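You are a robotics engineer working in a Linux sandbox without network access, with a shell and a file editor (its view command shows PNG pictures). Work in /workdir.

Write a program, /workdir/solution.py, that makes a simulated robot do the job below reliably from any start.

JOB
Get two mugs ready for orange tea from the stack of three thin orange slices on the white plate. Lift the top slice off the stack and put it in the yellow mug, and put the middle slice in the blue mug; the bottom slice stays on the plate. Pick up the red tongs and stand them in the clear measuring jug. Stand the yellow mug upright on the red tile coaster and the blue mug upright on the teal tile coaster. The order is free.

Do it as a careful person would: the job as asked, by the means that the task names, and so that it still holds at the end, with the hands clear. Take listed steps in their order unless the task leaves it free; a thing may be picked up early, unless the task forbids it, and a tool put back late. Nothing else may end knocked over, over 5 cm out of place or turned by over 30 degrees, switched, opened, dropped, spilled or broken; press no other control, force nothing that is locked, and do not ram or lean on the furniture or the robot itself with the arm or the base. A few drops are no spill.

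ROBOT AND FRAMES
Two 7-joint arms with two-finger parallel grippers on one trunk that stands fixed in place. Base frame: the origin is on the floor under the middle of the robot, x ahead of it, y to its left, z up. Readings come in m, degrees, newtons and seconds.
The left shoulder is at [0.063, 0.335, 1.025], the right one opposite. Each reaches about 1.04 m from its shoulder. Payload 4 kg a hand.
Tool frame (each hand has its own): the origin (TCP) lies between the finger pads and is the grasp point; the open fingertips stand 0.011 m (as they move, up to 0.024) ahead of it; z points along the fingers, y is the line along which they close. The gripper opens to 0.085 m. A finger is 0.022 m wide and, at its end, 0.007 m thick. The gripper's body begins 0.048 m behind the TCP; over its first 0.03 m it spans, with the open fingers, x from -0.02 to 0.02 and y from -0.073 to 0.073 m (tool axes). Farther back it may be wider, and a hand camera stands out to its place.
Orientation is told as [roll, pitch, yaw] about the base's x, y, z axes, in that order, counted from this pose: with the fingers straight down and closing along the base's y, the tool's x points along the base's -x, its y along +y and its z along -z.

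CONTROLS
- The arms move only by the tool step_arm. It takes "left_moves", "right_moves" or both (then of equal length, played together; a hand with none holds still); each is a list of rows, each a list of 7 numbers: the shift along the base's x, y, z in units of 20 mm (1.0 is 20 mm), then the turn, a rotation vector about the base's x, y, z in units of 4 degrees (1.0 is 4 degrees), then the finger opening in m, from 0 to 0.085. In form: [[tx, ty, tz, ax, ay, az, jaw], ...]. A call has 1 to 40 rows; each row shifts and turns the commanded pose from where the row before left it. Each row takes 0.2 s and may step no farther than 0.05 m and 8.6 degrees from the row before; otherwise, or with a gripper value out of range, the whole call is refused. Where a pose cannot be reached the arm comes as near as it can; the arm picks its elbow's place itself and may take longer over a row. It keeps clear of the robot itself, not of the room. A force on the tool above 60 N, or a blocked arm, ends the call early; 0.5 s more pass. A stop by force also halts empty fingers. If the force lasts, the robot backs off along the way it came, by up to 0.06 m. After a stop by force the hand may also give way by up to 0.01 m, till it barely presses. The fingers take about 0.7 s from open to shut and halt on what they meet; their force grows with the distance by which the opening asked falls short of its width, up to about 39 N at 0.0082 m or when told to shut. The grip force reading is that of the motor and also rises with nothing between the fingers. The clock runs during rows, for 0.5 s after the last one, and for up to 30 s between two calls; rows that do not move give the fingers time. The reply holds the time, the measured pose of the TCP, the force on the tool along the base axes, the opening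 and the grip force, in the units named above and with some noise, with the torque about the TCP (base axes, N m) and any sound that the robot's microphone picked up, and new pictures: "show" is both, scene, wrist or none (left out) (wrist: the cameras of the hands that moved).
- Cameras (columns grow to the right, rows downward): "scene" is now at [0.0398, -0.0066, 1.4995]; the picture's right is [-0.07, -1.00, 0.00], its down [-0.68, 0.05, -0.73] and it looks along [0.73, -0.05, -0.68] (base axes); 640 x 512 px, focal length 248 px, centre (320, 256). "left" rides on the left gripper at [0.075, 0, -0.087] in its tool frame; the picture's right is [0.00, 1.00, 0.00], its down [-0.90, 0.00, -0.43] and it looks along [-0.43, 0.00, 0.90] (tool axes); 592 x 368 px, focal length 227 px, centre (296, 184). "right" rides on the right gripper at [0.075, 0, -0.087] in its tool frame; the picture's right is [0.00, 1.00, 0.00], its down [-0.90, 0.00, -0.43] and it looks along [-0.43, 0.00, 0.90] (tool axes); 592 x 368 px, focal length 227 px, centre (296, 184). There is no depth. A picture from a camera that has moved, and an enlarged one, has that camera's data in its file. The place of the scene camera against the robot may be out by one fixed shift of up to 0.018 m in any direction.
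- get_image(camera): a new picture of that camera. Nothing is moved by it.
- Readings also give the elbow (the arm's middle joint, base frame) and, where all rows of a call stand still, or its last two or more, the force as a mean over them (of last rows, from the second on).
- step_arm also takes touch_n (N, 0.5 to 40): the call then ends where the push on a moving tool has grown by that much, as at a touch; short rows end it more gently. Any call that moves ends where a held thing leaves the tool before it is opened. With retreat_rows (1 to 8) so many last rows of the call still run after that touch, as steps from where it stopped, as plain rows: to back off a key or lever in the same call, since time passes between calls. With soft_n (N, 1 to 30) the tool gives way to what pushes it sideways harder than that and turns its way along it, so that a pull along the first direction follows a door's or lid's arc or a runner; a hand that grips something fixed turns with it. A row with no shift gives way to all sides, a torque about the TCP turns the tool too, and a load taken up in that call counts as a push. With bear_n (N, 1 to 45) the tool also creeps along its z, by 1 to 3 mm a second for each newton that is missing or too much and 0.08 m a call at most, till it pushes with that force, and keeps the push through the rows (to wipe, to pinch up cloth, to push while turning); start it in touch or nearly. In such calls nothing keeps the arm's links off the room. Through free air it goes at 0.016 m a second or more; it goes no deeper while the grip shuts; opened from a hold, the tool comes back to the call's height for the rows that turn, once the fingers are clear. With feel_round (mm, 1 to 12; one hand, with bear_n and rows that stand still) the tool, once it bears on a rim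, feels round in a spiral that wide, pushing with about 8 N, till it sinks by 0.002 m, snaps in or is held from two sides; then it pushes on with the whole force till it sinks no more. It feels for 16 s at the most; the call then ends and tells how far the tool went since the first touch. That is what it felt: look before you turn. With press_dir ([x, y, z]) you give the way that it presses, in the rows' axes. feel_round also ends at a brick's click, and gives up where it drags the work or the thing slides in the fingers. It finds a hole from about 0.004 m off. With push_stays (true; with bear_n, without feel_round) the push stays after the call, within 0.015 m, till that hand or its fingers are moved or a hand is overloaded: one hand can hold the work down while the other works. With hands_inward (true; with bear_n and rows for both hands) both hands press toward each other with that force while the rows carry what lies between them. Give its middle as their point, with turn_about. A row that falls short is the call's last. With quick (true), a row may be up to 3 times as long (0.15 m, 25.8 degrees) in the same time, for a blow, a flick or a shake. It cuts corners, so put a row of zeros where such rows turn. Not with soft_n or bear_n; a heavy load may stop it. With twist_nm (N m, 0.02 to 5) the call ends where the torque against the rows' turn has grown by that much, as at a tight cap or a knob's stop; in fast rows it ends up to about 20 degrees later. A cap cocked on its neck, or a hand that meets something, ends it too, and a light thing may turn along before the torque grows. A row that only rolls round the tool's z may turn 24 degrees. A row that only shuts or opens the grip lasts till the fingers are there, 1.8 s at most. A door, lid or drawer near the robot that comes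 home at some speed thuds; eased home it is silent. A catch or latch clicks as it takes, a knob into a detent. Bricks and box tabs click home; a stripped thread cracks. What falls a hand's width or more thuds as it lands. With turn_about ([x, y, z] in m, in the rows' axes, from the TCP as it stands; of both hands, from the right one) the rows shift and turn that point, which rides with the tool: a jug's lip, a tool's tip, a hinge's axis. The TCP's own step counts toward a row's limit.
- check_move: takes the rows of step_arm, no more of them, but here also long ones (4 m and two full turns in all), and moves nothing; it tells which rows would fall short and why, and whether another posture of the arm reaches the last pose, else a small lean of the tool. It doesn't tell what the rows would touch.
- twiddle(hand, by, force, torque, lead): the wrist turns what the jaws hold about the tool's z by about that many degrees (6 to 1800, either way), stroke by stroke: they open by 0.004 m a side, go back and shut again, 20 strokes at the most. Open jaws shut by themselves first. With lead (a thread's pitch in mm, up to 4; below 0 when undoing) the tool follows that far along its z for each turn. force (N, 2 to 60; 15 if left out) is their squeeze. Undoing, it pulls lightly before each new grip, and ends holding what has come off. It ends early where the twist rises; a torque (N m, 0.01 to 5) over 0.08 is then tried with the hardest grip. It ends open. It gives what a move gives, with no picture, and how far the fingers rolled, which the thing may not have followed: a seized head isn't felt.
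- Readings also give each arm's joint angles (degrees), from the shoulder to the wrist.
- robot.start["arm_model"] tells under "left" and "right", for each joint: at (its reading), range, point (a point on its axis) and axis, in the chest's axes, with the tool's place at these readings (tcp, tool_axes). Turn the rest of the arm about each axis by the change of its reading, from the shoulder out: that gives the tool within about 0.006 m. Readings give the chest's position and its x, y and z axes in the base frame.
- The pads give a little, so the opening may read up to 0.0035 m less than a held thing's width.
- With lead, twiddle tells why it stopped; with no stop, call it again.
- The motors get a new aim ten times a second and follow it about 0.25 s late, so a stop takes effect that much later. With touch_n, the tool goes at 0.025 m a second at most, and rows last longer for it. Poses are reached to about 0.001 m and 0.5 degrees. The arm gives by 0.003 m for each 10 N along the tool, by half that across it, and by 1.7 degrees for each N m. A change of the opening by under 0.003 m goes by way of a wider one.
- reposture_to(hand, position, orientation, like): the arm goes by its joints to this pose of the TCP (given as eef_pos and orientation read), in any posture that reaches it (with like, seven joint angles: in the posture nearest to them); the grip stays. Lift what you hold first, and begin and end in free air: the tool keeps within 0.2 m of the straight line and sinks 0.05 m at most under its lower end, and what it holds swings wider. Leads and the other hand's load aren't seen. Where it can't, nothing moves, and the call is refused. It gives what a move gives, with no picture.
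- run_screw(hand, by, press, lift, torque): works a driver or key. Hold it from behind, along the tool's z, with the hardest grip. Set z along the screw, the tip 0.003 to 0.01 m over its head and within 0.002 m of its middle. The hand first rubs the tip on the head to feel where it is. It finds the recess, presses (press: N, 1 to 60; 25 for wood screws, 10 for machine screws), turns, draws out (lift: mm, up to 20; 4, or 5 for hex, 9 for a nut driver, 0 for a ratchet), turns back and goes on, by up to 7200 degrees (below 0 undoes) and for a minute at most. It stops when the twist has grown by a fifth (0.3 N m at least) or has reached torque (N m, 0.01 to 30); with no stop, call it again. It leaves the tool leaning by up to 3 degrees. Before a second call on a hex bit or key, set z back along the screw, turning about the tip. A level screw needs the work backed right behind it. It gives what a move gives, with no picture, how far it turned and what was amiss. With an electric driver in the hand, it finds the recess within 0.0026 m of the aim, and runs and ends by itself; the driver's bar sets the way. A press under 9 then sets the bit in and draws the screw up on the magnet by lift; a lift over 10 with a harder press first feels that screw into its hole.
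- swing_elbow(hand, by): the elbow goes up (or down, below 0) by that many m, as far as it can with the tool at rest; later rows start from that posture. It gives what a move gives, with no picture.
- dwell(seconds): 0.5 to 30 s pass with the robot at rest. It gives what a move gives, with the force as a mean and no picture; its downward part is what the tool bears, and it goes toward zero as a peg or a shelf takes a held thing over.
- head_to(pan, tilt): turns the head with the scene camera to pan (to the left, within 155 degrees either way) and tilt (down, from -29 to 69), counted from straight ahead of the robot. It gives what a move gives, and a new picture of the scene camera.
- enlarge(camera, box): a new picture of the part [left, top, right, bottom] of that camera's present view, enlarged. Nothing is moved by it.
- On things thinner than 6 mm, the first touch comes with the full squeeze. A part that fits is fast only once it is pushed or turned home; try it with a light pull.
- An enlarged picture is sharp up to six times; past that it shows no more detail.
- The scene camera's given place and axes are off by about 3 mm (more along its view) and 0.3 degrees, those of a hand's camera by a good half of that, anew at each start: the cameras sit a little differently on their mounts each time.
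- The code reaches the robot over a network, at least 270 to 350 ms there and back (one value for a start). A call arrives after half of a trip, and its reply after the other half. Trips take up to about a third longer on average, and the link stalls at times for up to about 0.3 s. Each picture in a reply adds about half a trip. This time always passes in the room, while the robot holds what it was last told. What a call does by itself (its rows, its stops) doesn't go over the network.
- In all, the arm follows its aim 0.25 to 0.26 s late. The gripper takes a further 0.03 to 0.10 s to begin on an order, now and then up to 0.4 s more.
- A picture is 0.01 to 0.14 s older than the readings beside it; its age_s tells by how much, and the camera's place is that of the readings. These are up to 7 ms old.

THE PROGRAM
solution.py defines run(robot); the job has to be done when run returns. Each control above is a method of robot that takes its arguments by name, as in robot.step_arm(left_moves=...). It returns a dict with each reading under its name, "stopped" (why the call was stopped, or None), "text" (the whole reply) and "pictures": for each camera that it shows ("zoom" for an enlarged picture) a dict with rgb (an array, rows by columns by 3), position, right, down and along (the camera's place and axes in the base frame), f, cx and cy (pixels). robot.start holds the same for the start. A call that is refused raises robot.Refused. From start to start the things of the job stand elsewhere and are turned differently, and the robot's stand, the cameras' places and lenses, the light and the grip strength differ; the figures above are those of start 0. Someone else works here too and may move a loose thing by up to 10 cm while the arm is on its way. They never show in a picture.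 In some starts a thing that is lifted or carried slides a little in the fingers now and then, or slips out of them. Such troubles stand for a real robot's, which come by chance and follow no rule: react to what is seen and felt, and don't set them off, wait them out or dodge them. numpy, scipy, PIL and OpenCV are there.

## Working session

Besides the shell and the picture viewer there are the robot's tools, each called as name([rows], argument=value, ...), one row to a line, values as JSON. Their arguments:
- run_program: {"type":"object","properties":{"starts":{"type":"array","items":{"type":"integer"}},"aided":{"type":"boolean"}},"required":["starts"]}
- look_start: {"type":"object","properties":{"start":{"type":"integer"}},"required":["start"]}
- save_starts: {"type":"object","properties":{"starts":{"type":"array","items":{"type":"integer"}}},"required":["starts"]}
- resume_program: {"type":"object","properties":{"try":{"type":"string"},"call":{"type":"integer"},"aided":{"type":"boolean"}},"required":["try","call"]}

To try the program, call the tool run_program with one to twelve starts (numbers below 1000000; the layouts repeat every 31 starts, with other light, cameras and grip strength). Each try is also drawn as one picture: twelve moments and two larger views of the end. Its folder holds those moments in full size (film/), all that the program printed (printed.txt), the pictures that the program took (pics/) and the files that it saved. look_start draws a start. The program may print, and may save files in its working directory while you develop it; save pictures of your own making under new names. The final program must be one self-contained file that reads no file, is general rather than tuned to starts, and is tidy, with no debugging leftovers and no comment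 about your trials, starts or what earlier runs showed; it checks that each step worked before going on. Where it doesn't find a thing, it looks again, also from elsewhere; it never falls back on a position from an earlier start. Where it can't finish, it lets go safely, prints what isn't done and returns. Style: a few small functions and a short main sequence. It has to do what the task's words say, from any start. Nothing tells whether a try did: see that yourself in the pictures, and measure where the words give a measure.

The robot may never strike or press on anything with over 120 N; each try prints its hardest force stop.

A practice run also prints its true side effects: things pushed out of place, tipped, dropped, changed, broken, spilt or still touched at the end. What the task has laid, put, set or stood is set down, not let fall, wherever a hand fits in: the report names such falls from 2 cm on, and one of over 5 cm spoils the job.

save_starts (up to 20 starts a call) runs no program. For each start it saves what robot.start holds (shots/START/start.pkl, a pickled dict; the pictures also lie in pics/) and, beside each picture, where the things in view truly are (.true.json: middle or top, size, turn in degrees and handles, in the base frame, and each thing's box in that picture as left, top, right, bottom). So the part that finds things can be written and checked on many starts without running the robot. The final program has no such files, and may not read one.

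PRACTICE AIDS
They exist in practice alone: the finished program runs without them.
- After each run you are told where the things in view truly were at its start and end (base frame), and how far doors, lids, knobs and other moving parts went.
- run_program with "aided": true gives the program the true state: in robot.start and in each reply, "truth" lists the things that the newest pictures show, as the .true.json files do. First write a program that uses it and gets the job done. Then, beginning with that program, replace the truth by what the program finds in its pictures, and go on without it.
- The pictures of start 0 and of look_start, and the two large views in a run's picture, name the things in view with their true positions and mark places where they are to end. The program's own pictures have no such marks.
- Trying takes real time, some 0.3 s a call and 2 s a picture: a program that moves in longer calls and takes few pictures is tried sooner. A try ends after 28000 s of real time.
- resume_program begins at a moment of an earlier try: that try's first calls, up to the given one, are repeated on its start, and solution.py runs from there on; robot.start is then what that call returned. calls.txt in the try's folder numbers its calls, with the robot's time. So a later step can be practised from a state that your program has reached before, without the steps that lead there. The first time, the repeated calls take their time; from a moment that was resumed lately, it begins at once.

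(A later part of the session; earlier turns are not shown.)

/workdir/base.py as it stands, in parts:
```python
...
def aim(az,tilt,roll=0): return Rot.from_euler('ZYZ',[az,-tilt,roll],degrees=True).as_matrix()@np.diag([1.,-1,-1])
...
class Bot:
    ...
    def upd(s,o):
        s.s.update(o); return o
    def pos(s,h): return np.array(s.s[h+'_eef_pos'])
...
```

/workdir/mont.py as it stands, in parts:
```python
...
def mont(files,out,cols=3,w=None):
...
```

View /workdir/v/a.png

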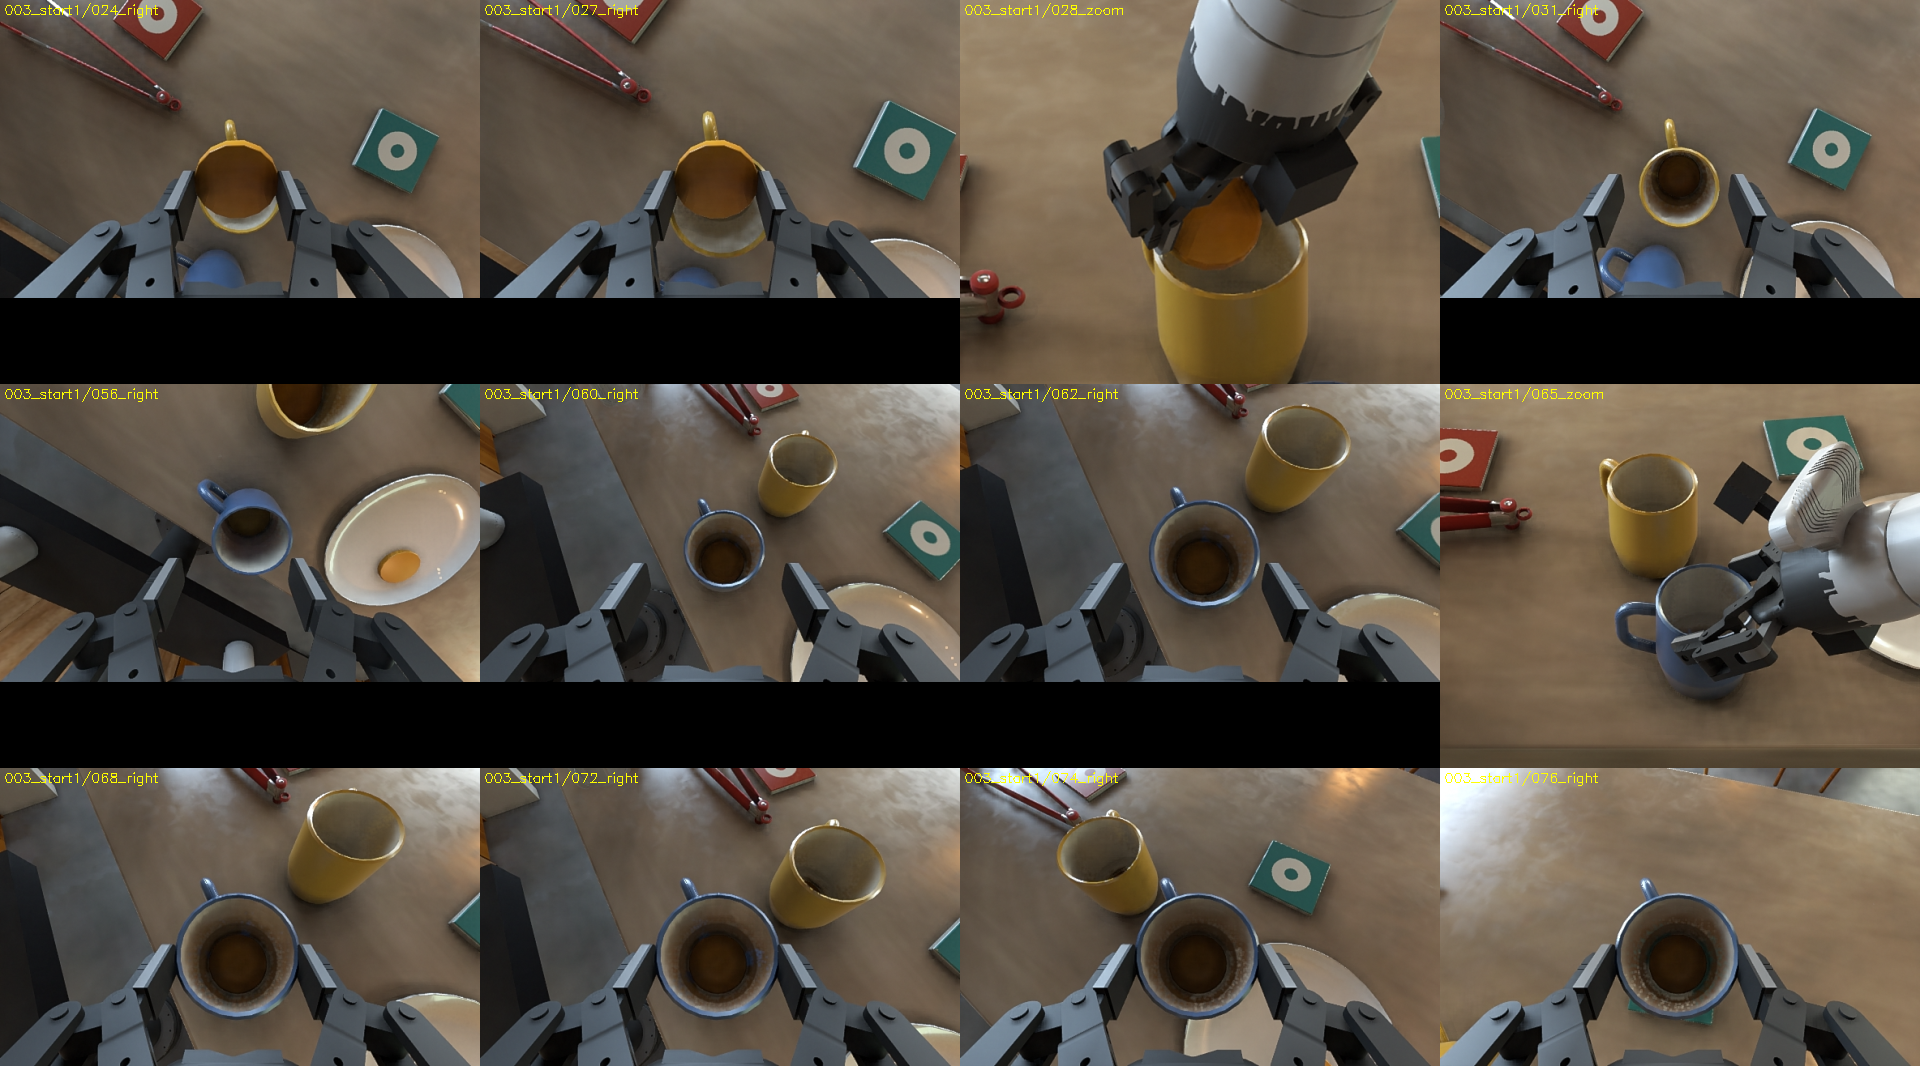

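View /workdir/v/b.png

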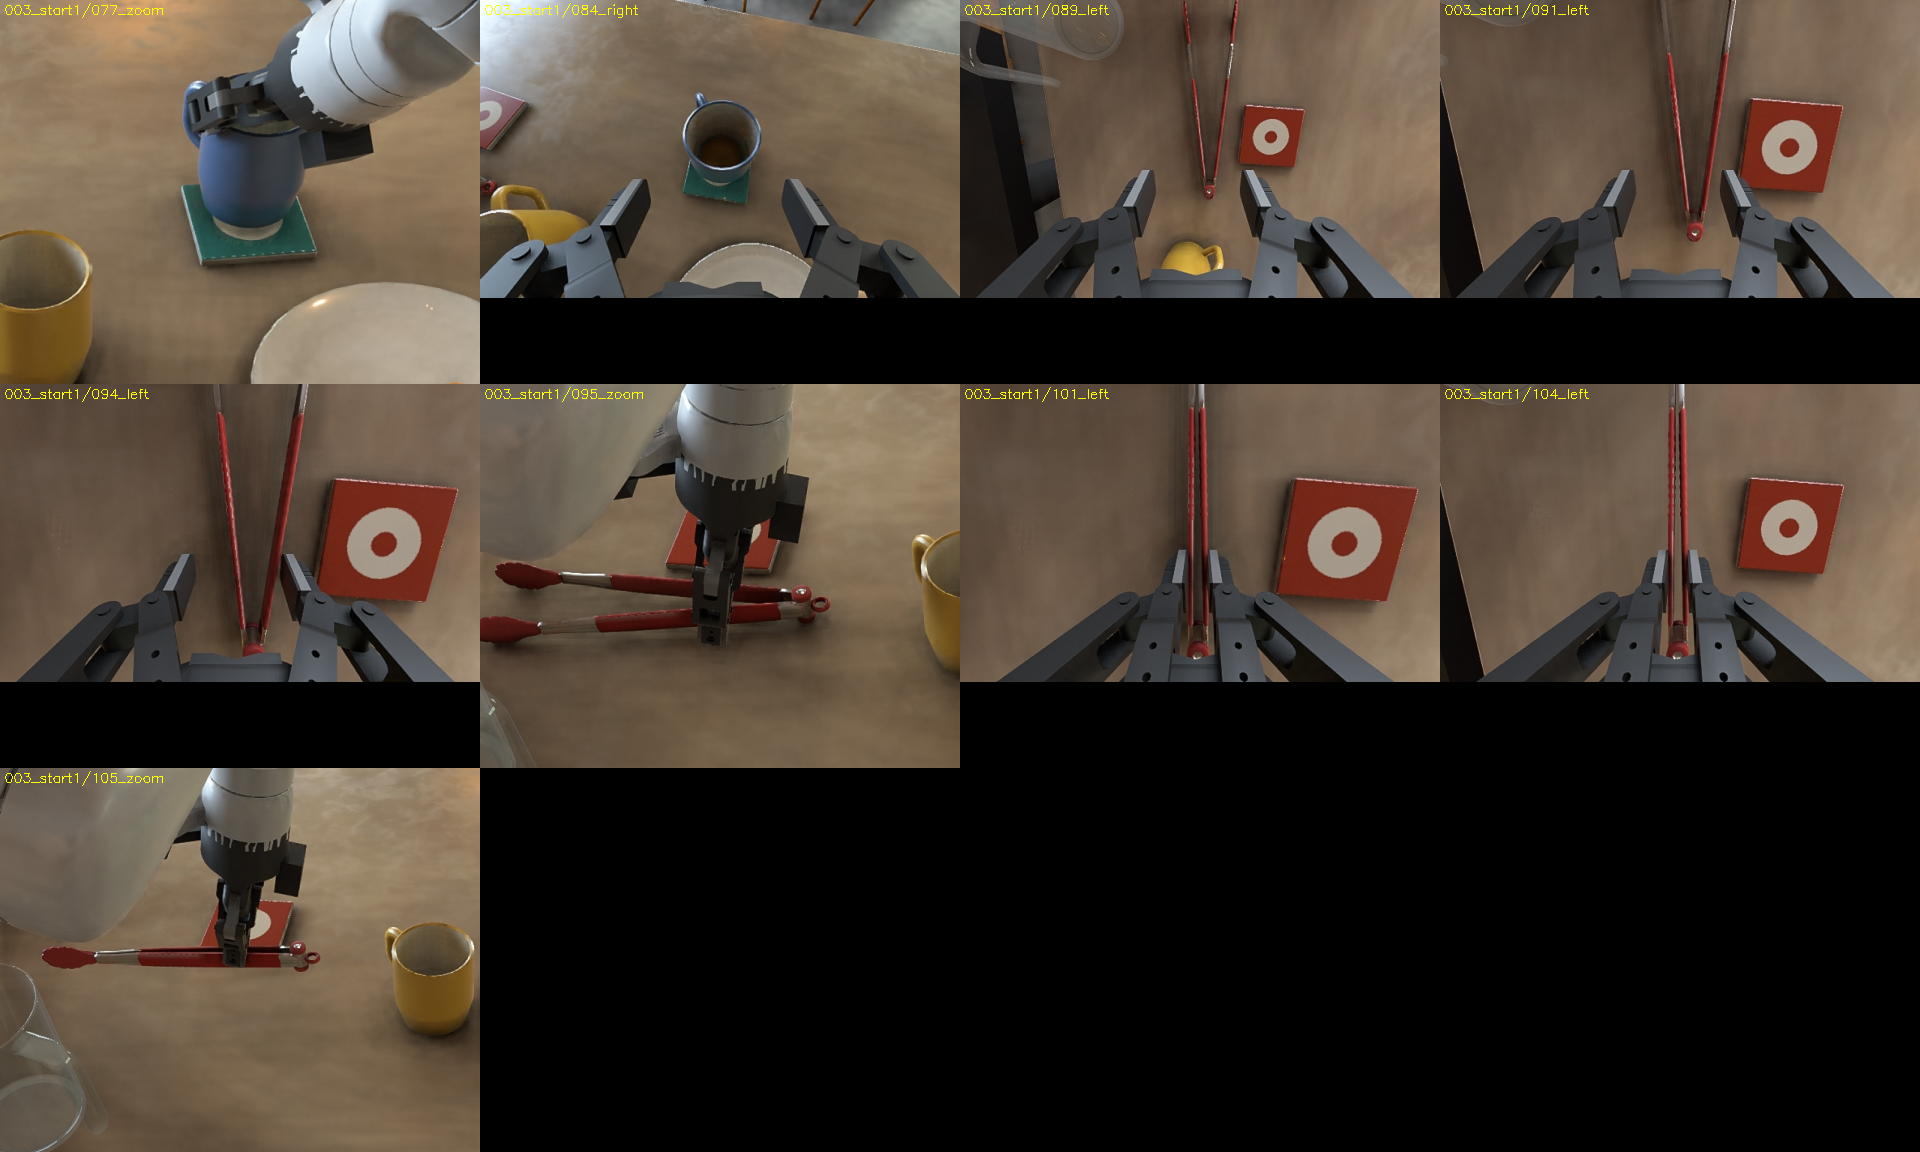

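```bash
cd /workdir; cat > vis.py <<'E'
import numpy as np, cv2, json, glob, pickle
def load(f):
    c=json.load(open(f[:-4]+'.json')); c={k:(np.array(v) if isinstance(v,list) else v) for k,v in c.items()}
    c['rgb']=cv2.imread(f)[...,::-1].copy(); return c
def proj(c,P):
    d=np.asarray(P,float)-c['position']; z=d@c['along']
    return np.stack([c['cx']+c['f']*(d@c['right'])/z,c['cy']+c['f']*(d@c['down'])/z],-1)
def back(c,uv,z):
    uv=np.asarray(uv,float); d=c['along']+(uv[...,:1]-c['cx'])/c['f']*c['right']+(uv[...,1:]-c['cy'])/c['f']*c['down']
    return c['position']+d*(z-c['position'][2])/d[...,2:]
def ortho(c,ctr,z,half,res,yaw=0,img=None):
    hx,hy=(half,half) if np.isscalar(half) else half
    a=np.arange(-hx,hx+1e-9,res); b=np.arange(hy,-hy-1e-9,-res); A,B=np.meshgrid(a,b); t=np.radians(yaw)
    P=np.stack([ctr[0]+A*np.cos(t)-B*np.sin(t),ctr[1]+A*np.sin(t)+B*np.cos(t),A*0+z],-1)
    uv=(proj(c,P)-.5).astype(np.float32)
    return cv2.remap(c['rgb'] if img is None else img,uv[...,0],uv[...,1],cv2.INTER_CUBIC)
def grid(im,res,step=.01):
    im=im.copy(); h,w=im.shape[:2]; k=step/res
    for i in range(-40,41):
        col=(0,255,0) if i==0 else ((0,255,255) if i%5==0 else (255,255,255))
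        x=int(round((w-1)/2+i*k)); y=int(round((h-1)/2+i*k))
        for j in range(-40,41):
            yy=int(round((h-1)/2+j*k))
            if 0<=x<w and 0<=yy<h: cv2.circle(im,(x,yy),1 if (i%5 or j%5) else 2,(0,255,0) if i==0 or j==0 else (0,255,255),-1)
    return im
def truth(s):
    seen={}
    for c in ['scene','left','right']:
        for th in json.load(open(f'shots/{s}/pics/000_{c}.true.json'))['things']: seen[(th['name'],tuple(th['centre']))]=th
    return list(seen.values())
E
python3 - <<'E'
from vis import *; import mont
P2='runs/002_start1/pics/'; P3='runs/003_start1/pics/'
res=.0004
ims=[grid(ortho(load(P2+'009_left.png'),(.48,.386),1.02,.11,res,-112),res),
grid(ortho(load(P2+'009_left.png'),(.48,.386),.879,.11,res,-112),res),
grid(ortho(load(P3+'031_right.png'),(.632,.03),.965,.11,res,42),res),
grid(ortho(load(P2+'013_zoom.png'),(.642,.285),.89,(.16,.11),res*1.0,90),res),
grid(ortho(load(P3+'091_left.png'),(.751,.236),.883,.11,res,-95),res)]
ims=[i[...,::-1].copy() for i in ims]
cv2.imwrite('v/a.png',np.vstack([np.hstack(ims[:3]),np.pad(np.hstack(ims[3:]),((0,0),(0,3*ims[0].shape[1]-ims[3].shape[1]-ims[4].shape[1]),(0,0)))]))
E
```

```text
(no output)
```

View /workdir/v/a.png

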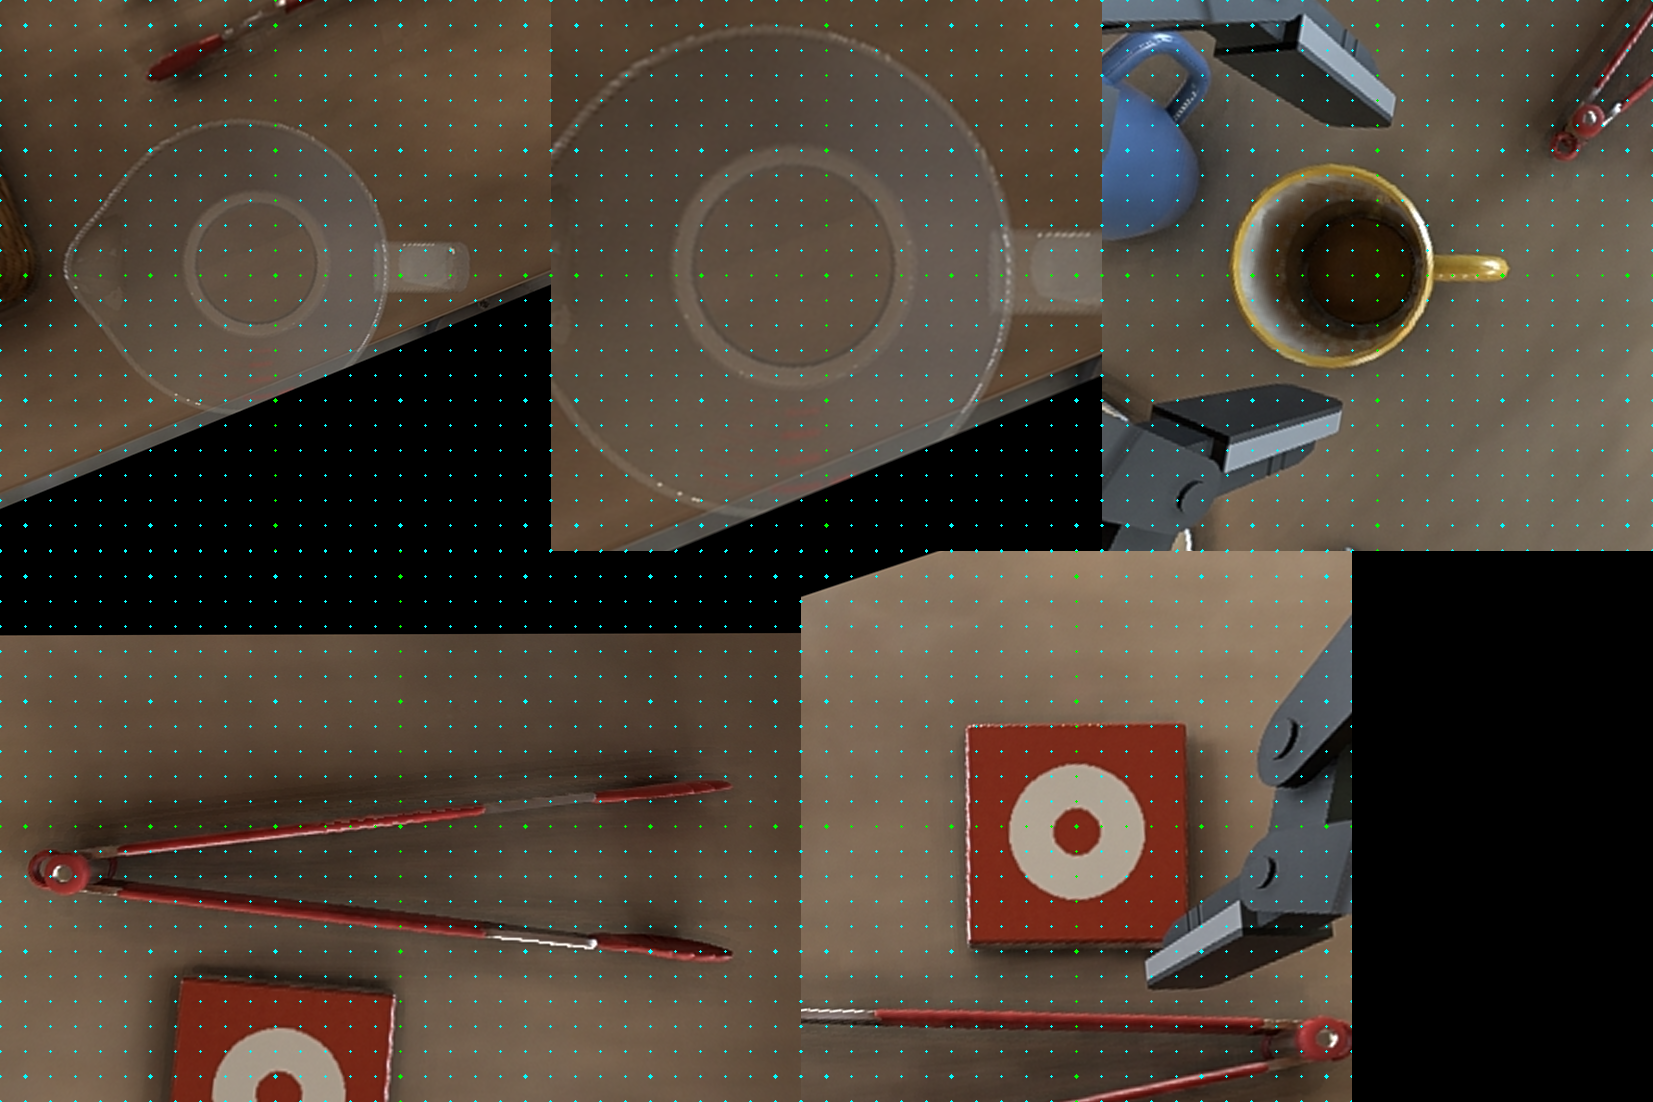

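```bash
cd /workdir; cat > explore3.py <<'E'
def both(b,T):
    rows={h:b.rows(h,*T[h],.085,turn=8) for h in T}; n=max(map(len,rows.values()))
    rows={h+'_moves':b.rows(h,*T[h],.085,n=n)+[[0]*6+[.085]] for h in T}
    o=b.upd(b.r.step_arm(**rows)); b.cmd.update(T)
    print([l for l in o['text'].split('\n') if 'out of reach' in l or 'angles' in l],o['stopped'])
def run(robot):
    b=Bot(robot); seen={}
    def pic(c,box=None):
        for t in b.pic(c,box)['truth']: seen[(t['name'],tuple(t['centre']))]=t
    T={}
    for h,sg in (('left',1),('right',-1)):
        p=b.pos(h); az=np.degrees(np.arctan2(p[1]-sg*.335,p[0]-.063)); T[h]=(p,aim(az,0))
    both(b,T)
    both(b,{h:(np.array([.42,sg*.26,1.25]),aim(0,33)) for h,sg in (('left',1),('right',-1))})
    pic('left'); pic('right')
    both(b,{h:(np.array([.66,sg*.2,1.2]),aim(0,33)) for h,sg in (('left',1),('right',-1))})
    pic('left'); pic('right')
    both(b,{h:(np.array([.35,sg*.6,1.25]),aim(sg*40,20)) for h,sg in (('left',1),('right',-1))})
    robot.head_to(pan=0,tilt=45)
    import json; json.dump(list(seen.values()),open('truth.json','w'))
E
cat base.py explore3.py > solution.py
```

```text
(no output)
```

run_program(starts=[2,4,8,9], aided=true)

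```text
start 2: the program ran to its end; ended at 17 s after 9 calls; force stops 0; side effects: none; picture: runs/004_start2/film.png
truly, at the start (base frame, m): orange slice middle [0.497, -0.31, 0.9], turned 90.0 degrees; mug middle [0.435, 0.081, 0.92], turned 92.0 degrees; orange slice middle [0.497, -0.31, 0.892], turned 90.0 degrees; mug middle [0.571, 0.007, 0.92], turned 52.0 degrees; tongs middle [0.701, 0.36, 0.89], turned -151.0 degrees; measuring jug middle [0.453, 0.368, 0.947], turned -84.0 degrees; tile coaster middle [0.721, 0.108, 0.879], turned -26.0 degrees; tile coaster middle [0.708, -0.116, 0.879], turned -19.0 degrees; fruit plate middle [0.514, -0.28, 0.884], turned 90.0 degrees; orange slice middle [0.497, -0.31, 0.884], turned 90.0 degrees
truly, at the end (base frame, m): orange slice middle [0.497, -0.31, 0.9], turned 90.0 degrees; mug middle [0.435, 0.081, 0.92], turned 92.0 degrees; orange slice middle [0.497, -0.31, 0.892], turned 90.0 degrees; mug middle [0.571, 0.007, 0.92], turned 52.0 degrees; tongs middle [0.701, 0.36, 0.89], turned -151.0 degrees; measuring jug middle [0.453, 0.368, 0.947], turned -84.0 degrees; tile coaster middle [0.721, 0.108, 0.879], turned -26.0 degrees; tile coaster middle [0.708, -0.116, 0.879], turned -19.0 degrees; hand gel bottle middle [0.585, 0.61, 0.975], turned -18.0 degrees; repellent bottle middle [0.58, 0.685, 0.953], turned 16.0 degrees; tea tin lid middle [0.652, 0.59, 0.948], turned 90.0 degrees; candle jar lid middle [0.675, 0.67, 0.97], turned 90.0 degrees
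['left_joint angles: [33.4, 3.7, 3.2, 65.5, -0.1, 110.6, 1.4]', 'right_joint angles: [36.7, 5.3, 4.4, 70.7, -0.5, 104.1, 1.7]'] None
['left_joint angles: [28.5, -14.3, 5.6, 90.3, 13.9, 73.5, -22.8]', 'right_joint angles: [31.7, -14.4, 7.4, 90.4, 15.2, 73.5, -24.4]'] None
['left_joint angles: [22.8, 19.0, 10.3, 64.7, 4.5, 64.7, -14.5]', 'right_joint angles: [24.7, 19.5, 13.1, 63.4, 3.2, 65.2, -14.2]'] None
['left_joint angles: [-4.3, -3.0, 37.2, 74.5, 1.1, 87.9, 1.9]', 'right_joint angles: [-2.6, -2.4, 39.6, 73.9, 0.3, 88.1, 2.6]'] None

start 4: the program ran to its end; ended at 19 s after 9 calls; force stops 0; side effects: none; picture: runs/004_start4/film.png
truly, at the start (base frame, m): orange slice middle [0.698, -0.46, 0.9], turned 90.0 degrees; mug middle [0.597, -0.015, 0.92], turned 71.0 degrees; orange slice middle [0.698, -0.46, 0.892], turned 90.0 degrees; mug middle [0.624, -0.163, 0.92], turned 170.0 degrees; tongs middle [0.983, 0.226, 0.89], turned -146.0 degrees; measuring jug middle [0.515, 0.227, 0.947], turned -108.0 degrees; tile coaster middle [0.932, -0.098, 0.879], turned 156.0 degrees; tile coaster middle [0.978, -0.225, 0.879], turned -97.0 degrees
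truly, at the end (base frame, m): orange slice middle [0.698, -0.46, 0.9], turned 90.0 degrees; mug middle [0.597, -0.015, 0.92], turned 71.0 degrees; orange slice middle [0.698, -0.46, 0.892], turned 90.0 degrees; mug middle [0.624, -0.163, 0.92], turned 170.0 degrees; tongs middle [0.983, 0.226, 0.89], turned -146.0 degrees; measuring jug middle [0.515, 0.227, 0.947], turned -108.0 degrees; tile coaster middle [0.932, -0.098, 0.879], turned 156.0 degrees; tile coaster middle [0.978, -0.225, 0.879], turned -97.0 degrees; repellent bottle middle [0.58, 0.535, 0.953], turned 16.0 degrees; hand gel bottle middle [0.585, 0.46, 0.975], turned -18.0 degrees; candle jar lid middle [0.675, 0.52, 0.97], turned 90.0 degrees
['left_joint angles: [39.5, 8.6, 5.1, 66.7, -0.8, 104.9, 2.0]', 'right_joint angles: [-18.1, 5.8, 35.8, 71.0, -3.6, 104.3, 4.8]'] None
['left_joint angles: [33.3, -14.6, 9.1, 90.3, 15.4, 73.9, -24.2]', 'right_joint angles: [8.2, -13.6, -7.5, 89.2, 7.3, 72.5, -16.1]'] None
['left_joint angles: [26.1, 19.1, 15.1, 64.6, 2.3, 64.7, -13.6]', 'right_joint angles: [11.0, 19.3, -8.8, 64.0, 14.2, 65.8, -20.7]'] None
['left_joint angles: [-0.3, -2.8, 41.4, 74.2, 1.1, 87.8, 2.1]', 'right_joint angles: [-22.4, -2.0, 20.8, 74.4, -0.5, 87.4, 3.3]'] None

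start 8: the program ran to its end; ended at 18 s after 9 calls; force stops 0; side effects: none; picture: runs/004_start8/film.png
truly, at the start (base frame, m): orange slice middle [0.503, -0.41, 0.9], turned 90.0 degrees; mug middle [0.45, 0.008, 0.92], turned 90.0 degrees; orange slice middle [0.503, -0.41, 0.892], turned 90.0 degrees; mug middle [0.49, -0.137, 0.92], turned -114.0 degrees; tongs middle [0.788, 0.313, 0.89], turned -154.0 degrees; measuring jug middle [0.466, 0.187, 0.947], turned 75.0 degrees; tile coaster middle [0.818, -0.044, 0.879], turned -116.0 degrees; tile coaster middle [0.659, -0.042, 0.879], turned 32.0 degrees
truly, at the end (base frame, m): orange slice middle [0.503, -0.41, 0.9], turned 90.0 degrees; mug middle [0.45, 0.008, 0.92], turned 90.0 degrees; orange slice middle [0.503, -0.41, 0.892], turned 90.0 degrees; mug middle [0.49, -0.137, 0.92], turned -114.0 degrees; tongs middle [0.788, 0.313, 0.89], turned -154.0 degrees; measuring jug middle [0.466, 0.187, 0.947], turned 75.0 degrees; tile coaster middle [0.818, -0.044, 0.879], turned -116.0 degrees; tile coaster middle [0.659, -0.042, 0.879], turned 32.0 degrees; repellent bottle middle [0.58, 0.585, 0.953], turned 16.0 degrees; hand gel bottle middle [0.585, 0.51, 0.975], turned -18.0 degrees; candle jar lid middle [0.675, 0.57, 0.97], turned 90.0 degrees; orange slice middle [0.503, -0.41, 0.884], turned 90.0 degrees; tea tin lid middle [0.652, 0.49, 0.948], turned 90.0 degrees
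['left_joint angles: [36.7, 7.5, 2.6, 68.0, -0.3, 104.3, 1.4]', 'right_joint angles: [35.2, 6.7, 2.7, 63.9, -0.3, 109.6, 1.5]'] None
['left_joint angles: [30.7, -14.0, 6.9, 89.8, 14.8, 73.7, -23.9]', 'right_joint angles: [29.6, -14.5, 6.2, 90.1, 14.3, 73.8, -23.2]'] None
['left_joint angles: [24.3, 18.9, 12.2, 64.2, 3.9, 65.3, -14.4]', 'right_joint angles: [23.8, 18.9, 11.2, 65.0, 4.4, 64.3, -14.8]'] None
['left_joint angles: [-2.3, -3.3, 39.1, 74.7, 1.5, 87.8, 2.1]', 'right_joint angles: [-3.8, -2.7, 38.0, 74.5, 0.9, 87.8, 2.1]'] None

start 9: the program ran to its end; ended at 17 s after 9 calls; force stops 0; side effects: none; picture: runs/004_start9/film.png
truly, at the start (base frame, m): orange slice middle [0.56, -0.264, 0.9], turned 90.0 degrees; mug middle [0.506, 0.269, 0.92], turned 176.0 degrees; orange slice middle [0.56, -0.264, 0.892], turned 90.0 degrees; mug middle [0.502, 0.018, 0.92], turned -17.0 degrees; tongs middle [0.735, 0.322, 0.89], turned 5.0 degrees; measuring jug middle [0.474, 0.435, 0.947], turned 90.0 degrees; tile coaster middle [0.857, -0.066, 0.879], turned -50.0 degrees; tile coaster middle [0.798, 0.098, 0.879], turned 37.0 degrees; fruit plate middle [0.577, -0.234, 0.884], turned 90.0 degrees; orange slice middle [0.56, -0.264, 0.884], turned 90.0 degrees
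truly, at the end (base frame, m): orange slice middle [0.56, -0.264, 0.9], turned 90.0 degrees; mug middle [0.506, 0.269, 0.92], turned 176.0 degrees; orange slice middle [0.56, -0.264, 0.892], turned 90.0 degrees; mug middle [0.502, 0.018, 0.92], turned -17.0 degrees; tongs middle [0.735, 0.322, 0.89], turned 5.0 degrees; measuring jug middle [0.474, 0.435, 0.947], turned 90.0 degrees; tile coaster middle [0.857, -0.066, 0.879], turned -50.0 degrees; tile coaster middle [0.798, 0.098, 0.879], turned 37.0 degrees; hand gel bottle middle [0.585, 0.61, 0.975], turned -18.0 degrees; repellent bottle middle [0.58, 0.685, 0.953], turned 16.0 degrees; tea tin lid middle [0.652, 0.59, 0.948], turned 90.0 degrees; candle jar lid middle [0.675, 0.67, 0.97], turned 90.0 degrees
['left_joint angles: [27.0, -0.6, 0.0, 71.9, 0.1, 108.7, 1.2]', 'right_joint angles: [52.9, 13.2, 20.0, 61.3, -4.5, 106.4, 5.4]'] None
['left_joint angles: [21.8, -14.2, 1.6, 90.0, 11.7, 73.0, -20.5]', 'right_joint angles: [48.2, -15.4, 18.1, 90.6, 21.1, 75.0, -30.0]'] None
['left_joint angles: [19.0, 18.6, 3.9, 65.0, 8.0, 64.6, -17.0]', 'right_joint angles: [36.1, 20.1, 31.5, 65.0, -5.8, 64.6, -8.5]'] None
['left_joint angles: [-10.4, -2.3, 31.9, 74.0, 0.5, 88.0, 2.5]', 'right_joint angles: [20.8, -4.7, 59.0, 74.9, 4.5, 87.6, -0.7]'] None
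```

```bash
cd /workdir; ls runs runs/*start2; cat runs/*start2/printed.txt; python3 - <<'E'
import glob,mont
F=[]
for d in sorted(glob.glob('runs/00[4-7]*')): F+=sorted(glob.glob(d+'/pics/*.png'))[3:7]
mont.mont(F,'v/a.png',4,480)
E
```

```text
runs:
002_start1
003_start1
004_start2
004_start4
004_start8
004_start9

runs/004_start2:
calls.txt
film
film.png
pics
printed.txt
solution.py
truth.json
['left_joint angles: [33.4, 3.7, 3.2, 65.5, -0.1, 110.6, 1.4]', 'right_joint angles: [36.7, 5.3, 4.4, 70.7, -0.5, 104.1, 1.7]'] None
['left_joint angles: [28.5, -14.3, 5.6, 90.3, 13.9, 73.5, -22.8]', 'right_joint angles: [31.7, -14.4, 7.4, 90.4, 15.2, 73.5, -24.4]'] None
['left_joint angles: [22.8, 19.0, 10.3, 64.7, 4.5, 64.7, -14.5]', 'right_joint angles: [24.7, 19.5, 13.1, 63.4, 3.2, 65.2, -14.2]'] None
['left_joint angles: [-4.3, -3.0, 37.2, 74.5, 1.1, 87.9, 1.9]', 'right_joint angles: [-2.6, -2.4, 39.6, 73.9, 0.3, 88.1, 2.6]'] None
```

View /workdir/v/a.png

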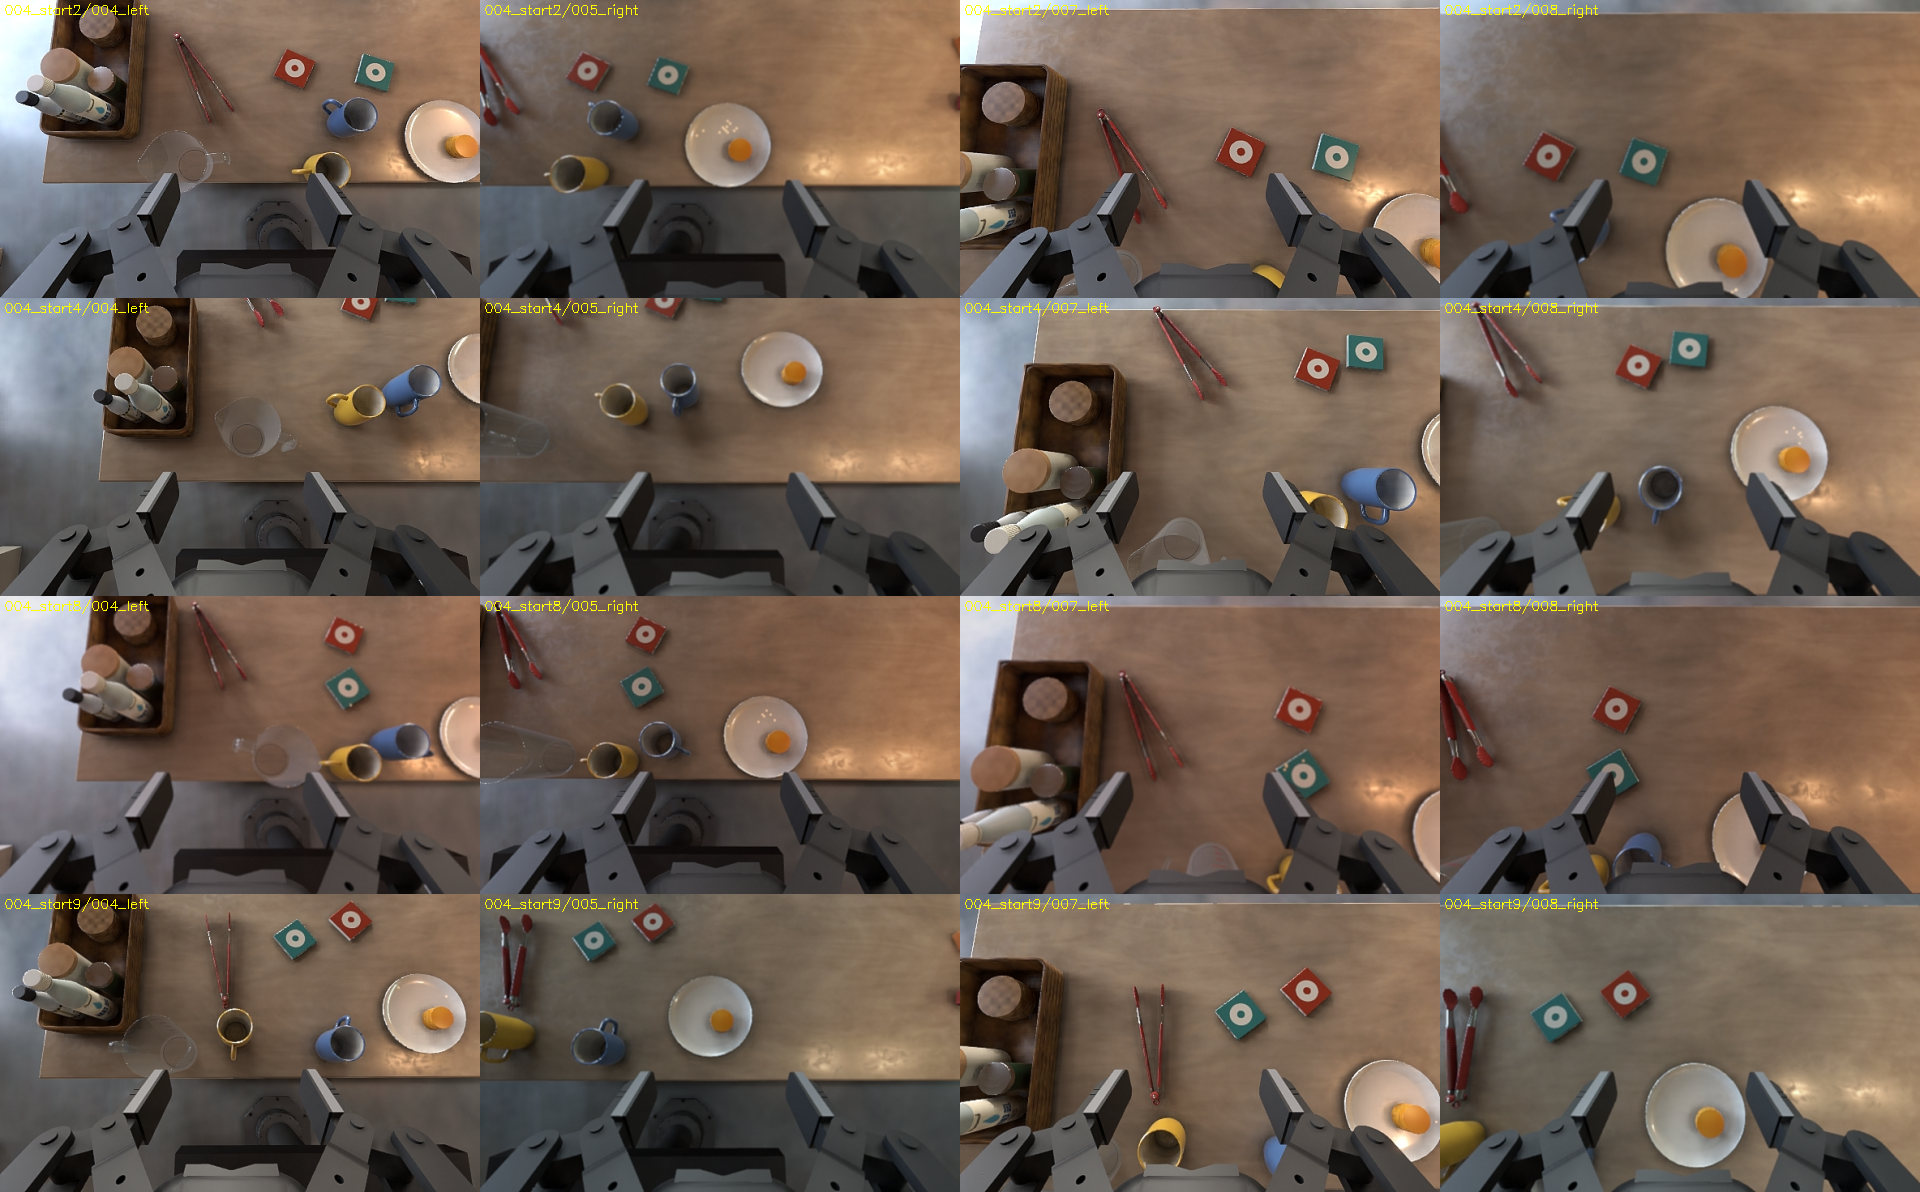

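```bash
cd /workdir; cat >> vis.py <<'E'
def unit(d): return np.array([np.cos(np.radians(d)),np.sin(np.radians(d))])
def things(T,pics=None):
    """truth list -> dict name -> (xy, yaw)"""
    out={}; mugs=[]; co=[]
    for t in T:
        c=np.array(t['centre'][:2]); n=t['name']; y=t.get('yaw',0)
        if n=='mug': mugs.append((c-.0180*unit(y),y))
        elif n=='tile coaster': co.append((c,y))
        elif n=='measuring jug': out['jug']=(c-.014*unit(y),y)
        elif n=='tongs': out['tongs']=(c-.0175*unit(y+90),y)
        elif n=='orange slice': out['slice']=(c,0)
        elif n=='hand gel bottle': out['gel']=(c,0)
    mugs.sort(key=lambda m:-m[0][1])
    out['mugs']=mugs; out['coasters']=co
    return out
def dataset():
    D=[]
    for d in sorted(glob.glob('shots/*'),key=lambda p:int(p.split('/')[1])):
        s=int(d.split('/')[1]); st=pickle.load(open(d+'/start.pkl','rb'))
        for c,p in st['pictures'].items(): D.append((s,c,p,things(truth(s))))
    return D
E
python3 - <<'E'
from vis import *
im=np.full((900,1100,3),255,np.uint8)
cols=dict(counter=(150,150,150),co=(0,0,0),slice=(255,128,0),mug=(200,200,0),tongs=(255,0,255),tray=(90,50,0))
def put(c,px,ref):
    l=np.log(px.astype(float)+8)-ref
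    for a,b in zip(l[:,0]-l[:,1],l[:,1]-l[:,2]):
        cv2.circle(im,(int(500+a*300),int(600-b*300)),1,cols[c],-1)
def samp(p,P):
    uv=np.round(proj(p,P)-.5).astype(int); h,w=p['rgb'].shape[:2]; ok=(uv[:,0]>=0)&(uv[:,0]<w)&(uv[:,1]>=0)&(uv[:,1]<h)
    return p['rgb'][uv[ok,1],uv[ok,0]]
rng=np.random.default_rng(0); refs=[]
for s,c,p,T in dataset():
    G=np.c_[rng.uniform(.42,.9,2000),rng.uniform(-.6,.4,2000),np.full(2000,.875)]
    px=samp(p,G); l=np.log(px+8.); sel=(l[:,0]-l[:,2]>.15)&(l.mean(1)>3.8); ref=np.median(l[sel]-l[sel].mean(1,keepdims=True),0); refs.append([ref[0]-ref[1],ref[1]-ref[2],np.median(px[sel])])
    put('counter',px[:150],ref)
    a=np.linspace(0,360,24); U=unit(a).T
    for xy,y in T['coasters']: put('co',samp(p,np.c_[xy+.036*U,a*0+.883]),ref)
    put('slice',samp(p,np.c_[T['slice'][0]+.018*U,a*0+.904]),ref)
    for xy,y in T['mugs']:
        d=p['position'][:2]-xy; az=np.degrees(np.arctan2(d[1],d[0]))
        put('mug',samp(p,np.c_[xy+.039*unit(az+np.linspace(-60,60,24)).T,rng.uniform(.91,.955,24)]),ref)
    xy,y=T['tongs']; ss=np.linspace(-.1,.02,20)
    put('tongs',samp(p,np.c_[xy+ss[:,None]*unit(y)+(.0075+.11*(ss[:,None]+.112))*unit(y+90),ss*0+.892]),ref)
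for i in range(-3,5):
    cv2.line(im,(500+150*i,0),(500+150*i,900),(200,200,255)); cv2.line(im,(0,600-150*i),(1100,600-150*i),(200,200,255))
    cv2.putText(im,str(i/2),(500+150*i,890),0,.5,(0,0,0)); cv2.putText(im,str(i/2),(0,600-150*i),0,.5,(0,0,0))
cv2.imwrite('v/a.png',im[...,::-1]); print(np.percentile(refs,[0,10,50,90,100],axis=0).round(2))
E
```

```text
[[1.100e-01 1.100e-01 6.800e+01]
 [1.500e-01 1.600e-01 8.535e+01]
 [1.800e-01 2.000e-01 9.950e+01]
 [2.300e-01 2.300e-01 1.141e+02]
 [2.700e-01 2.700e-01 1.320e+02]]
```

View /workdir/v/a.png

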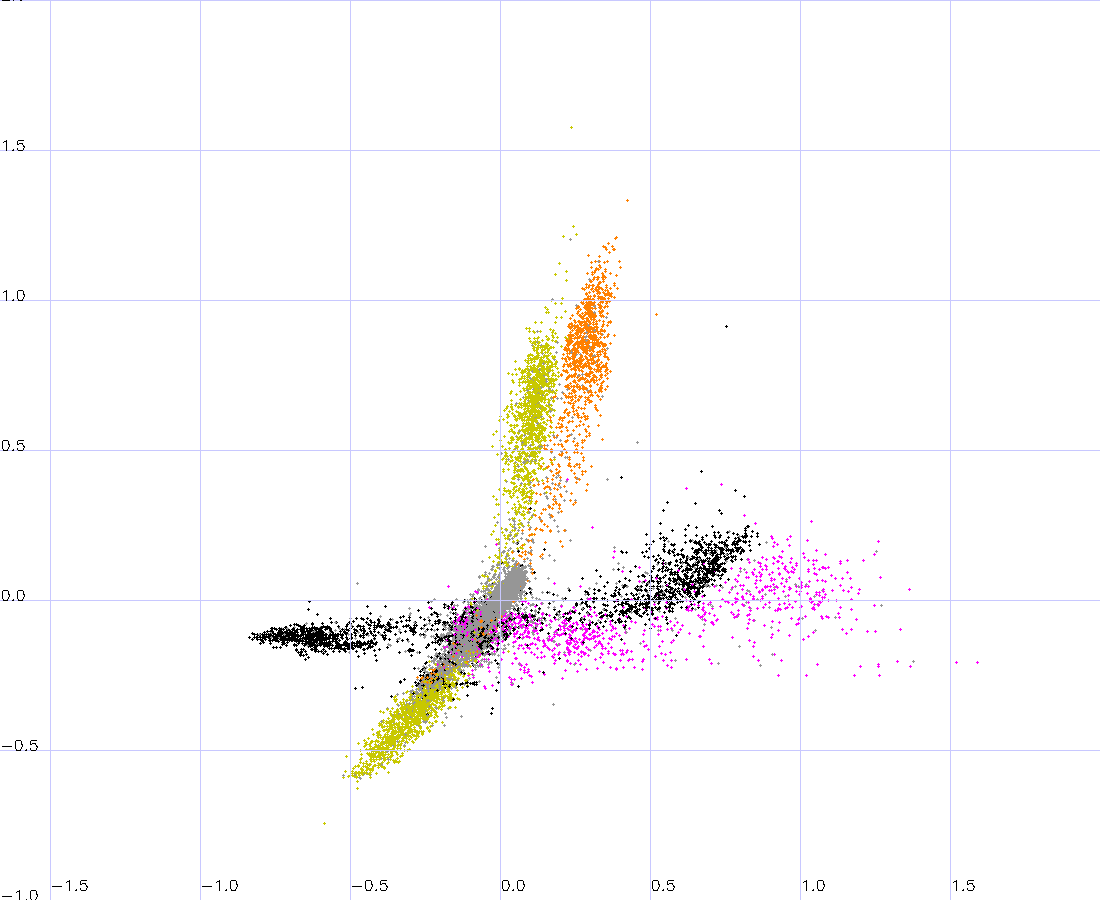

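```bash
cd /workdir; sed -i 's/\[.42,sg\*.26,1.25\]),aim(0,33)/[.40,sg*.24,1.25]),aim(0,30)/; s/\[.66,sg\*.2,1.2\]),aim(0,33)/[.64,sg*.22,1.22]),aim(0,38)/; /^    print(\[l for l in/d' explore3.py; cat base.py explore3.py > solution.py
```

```text
(no output)
```

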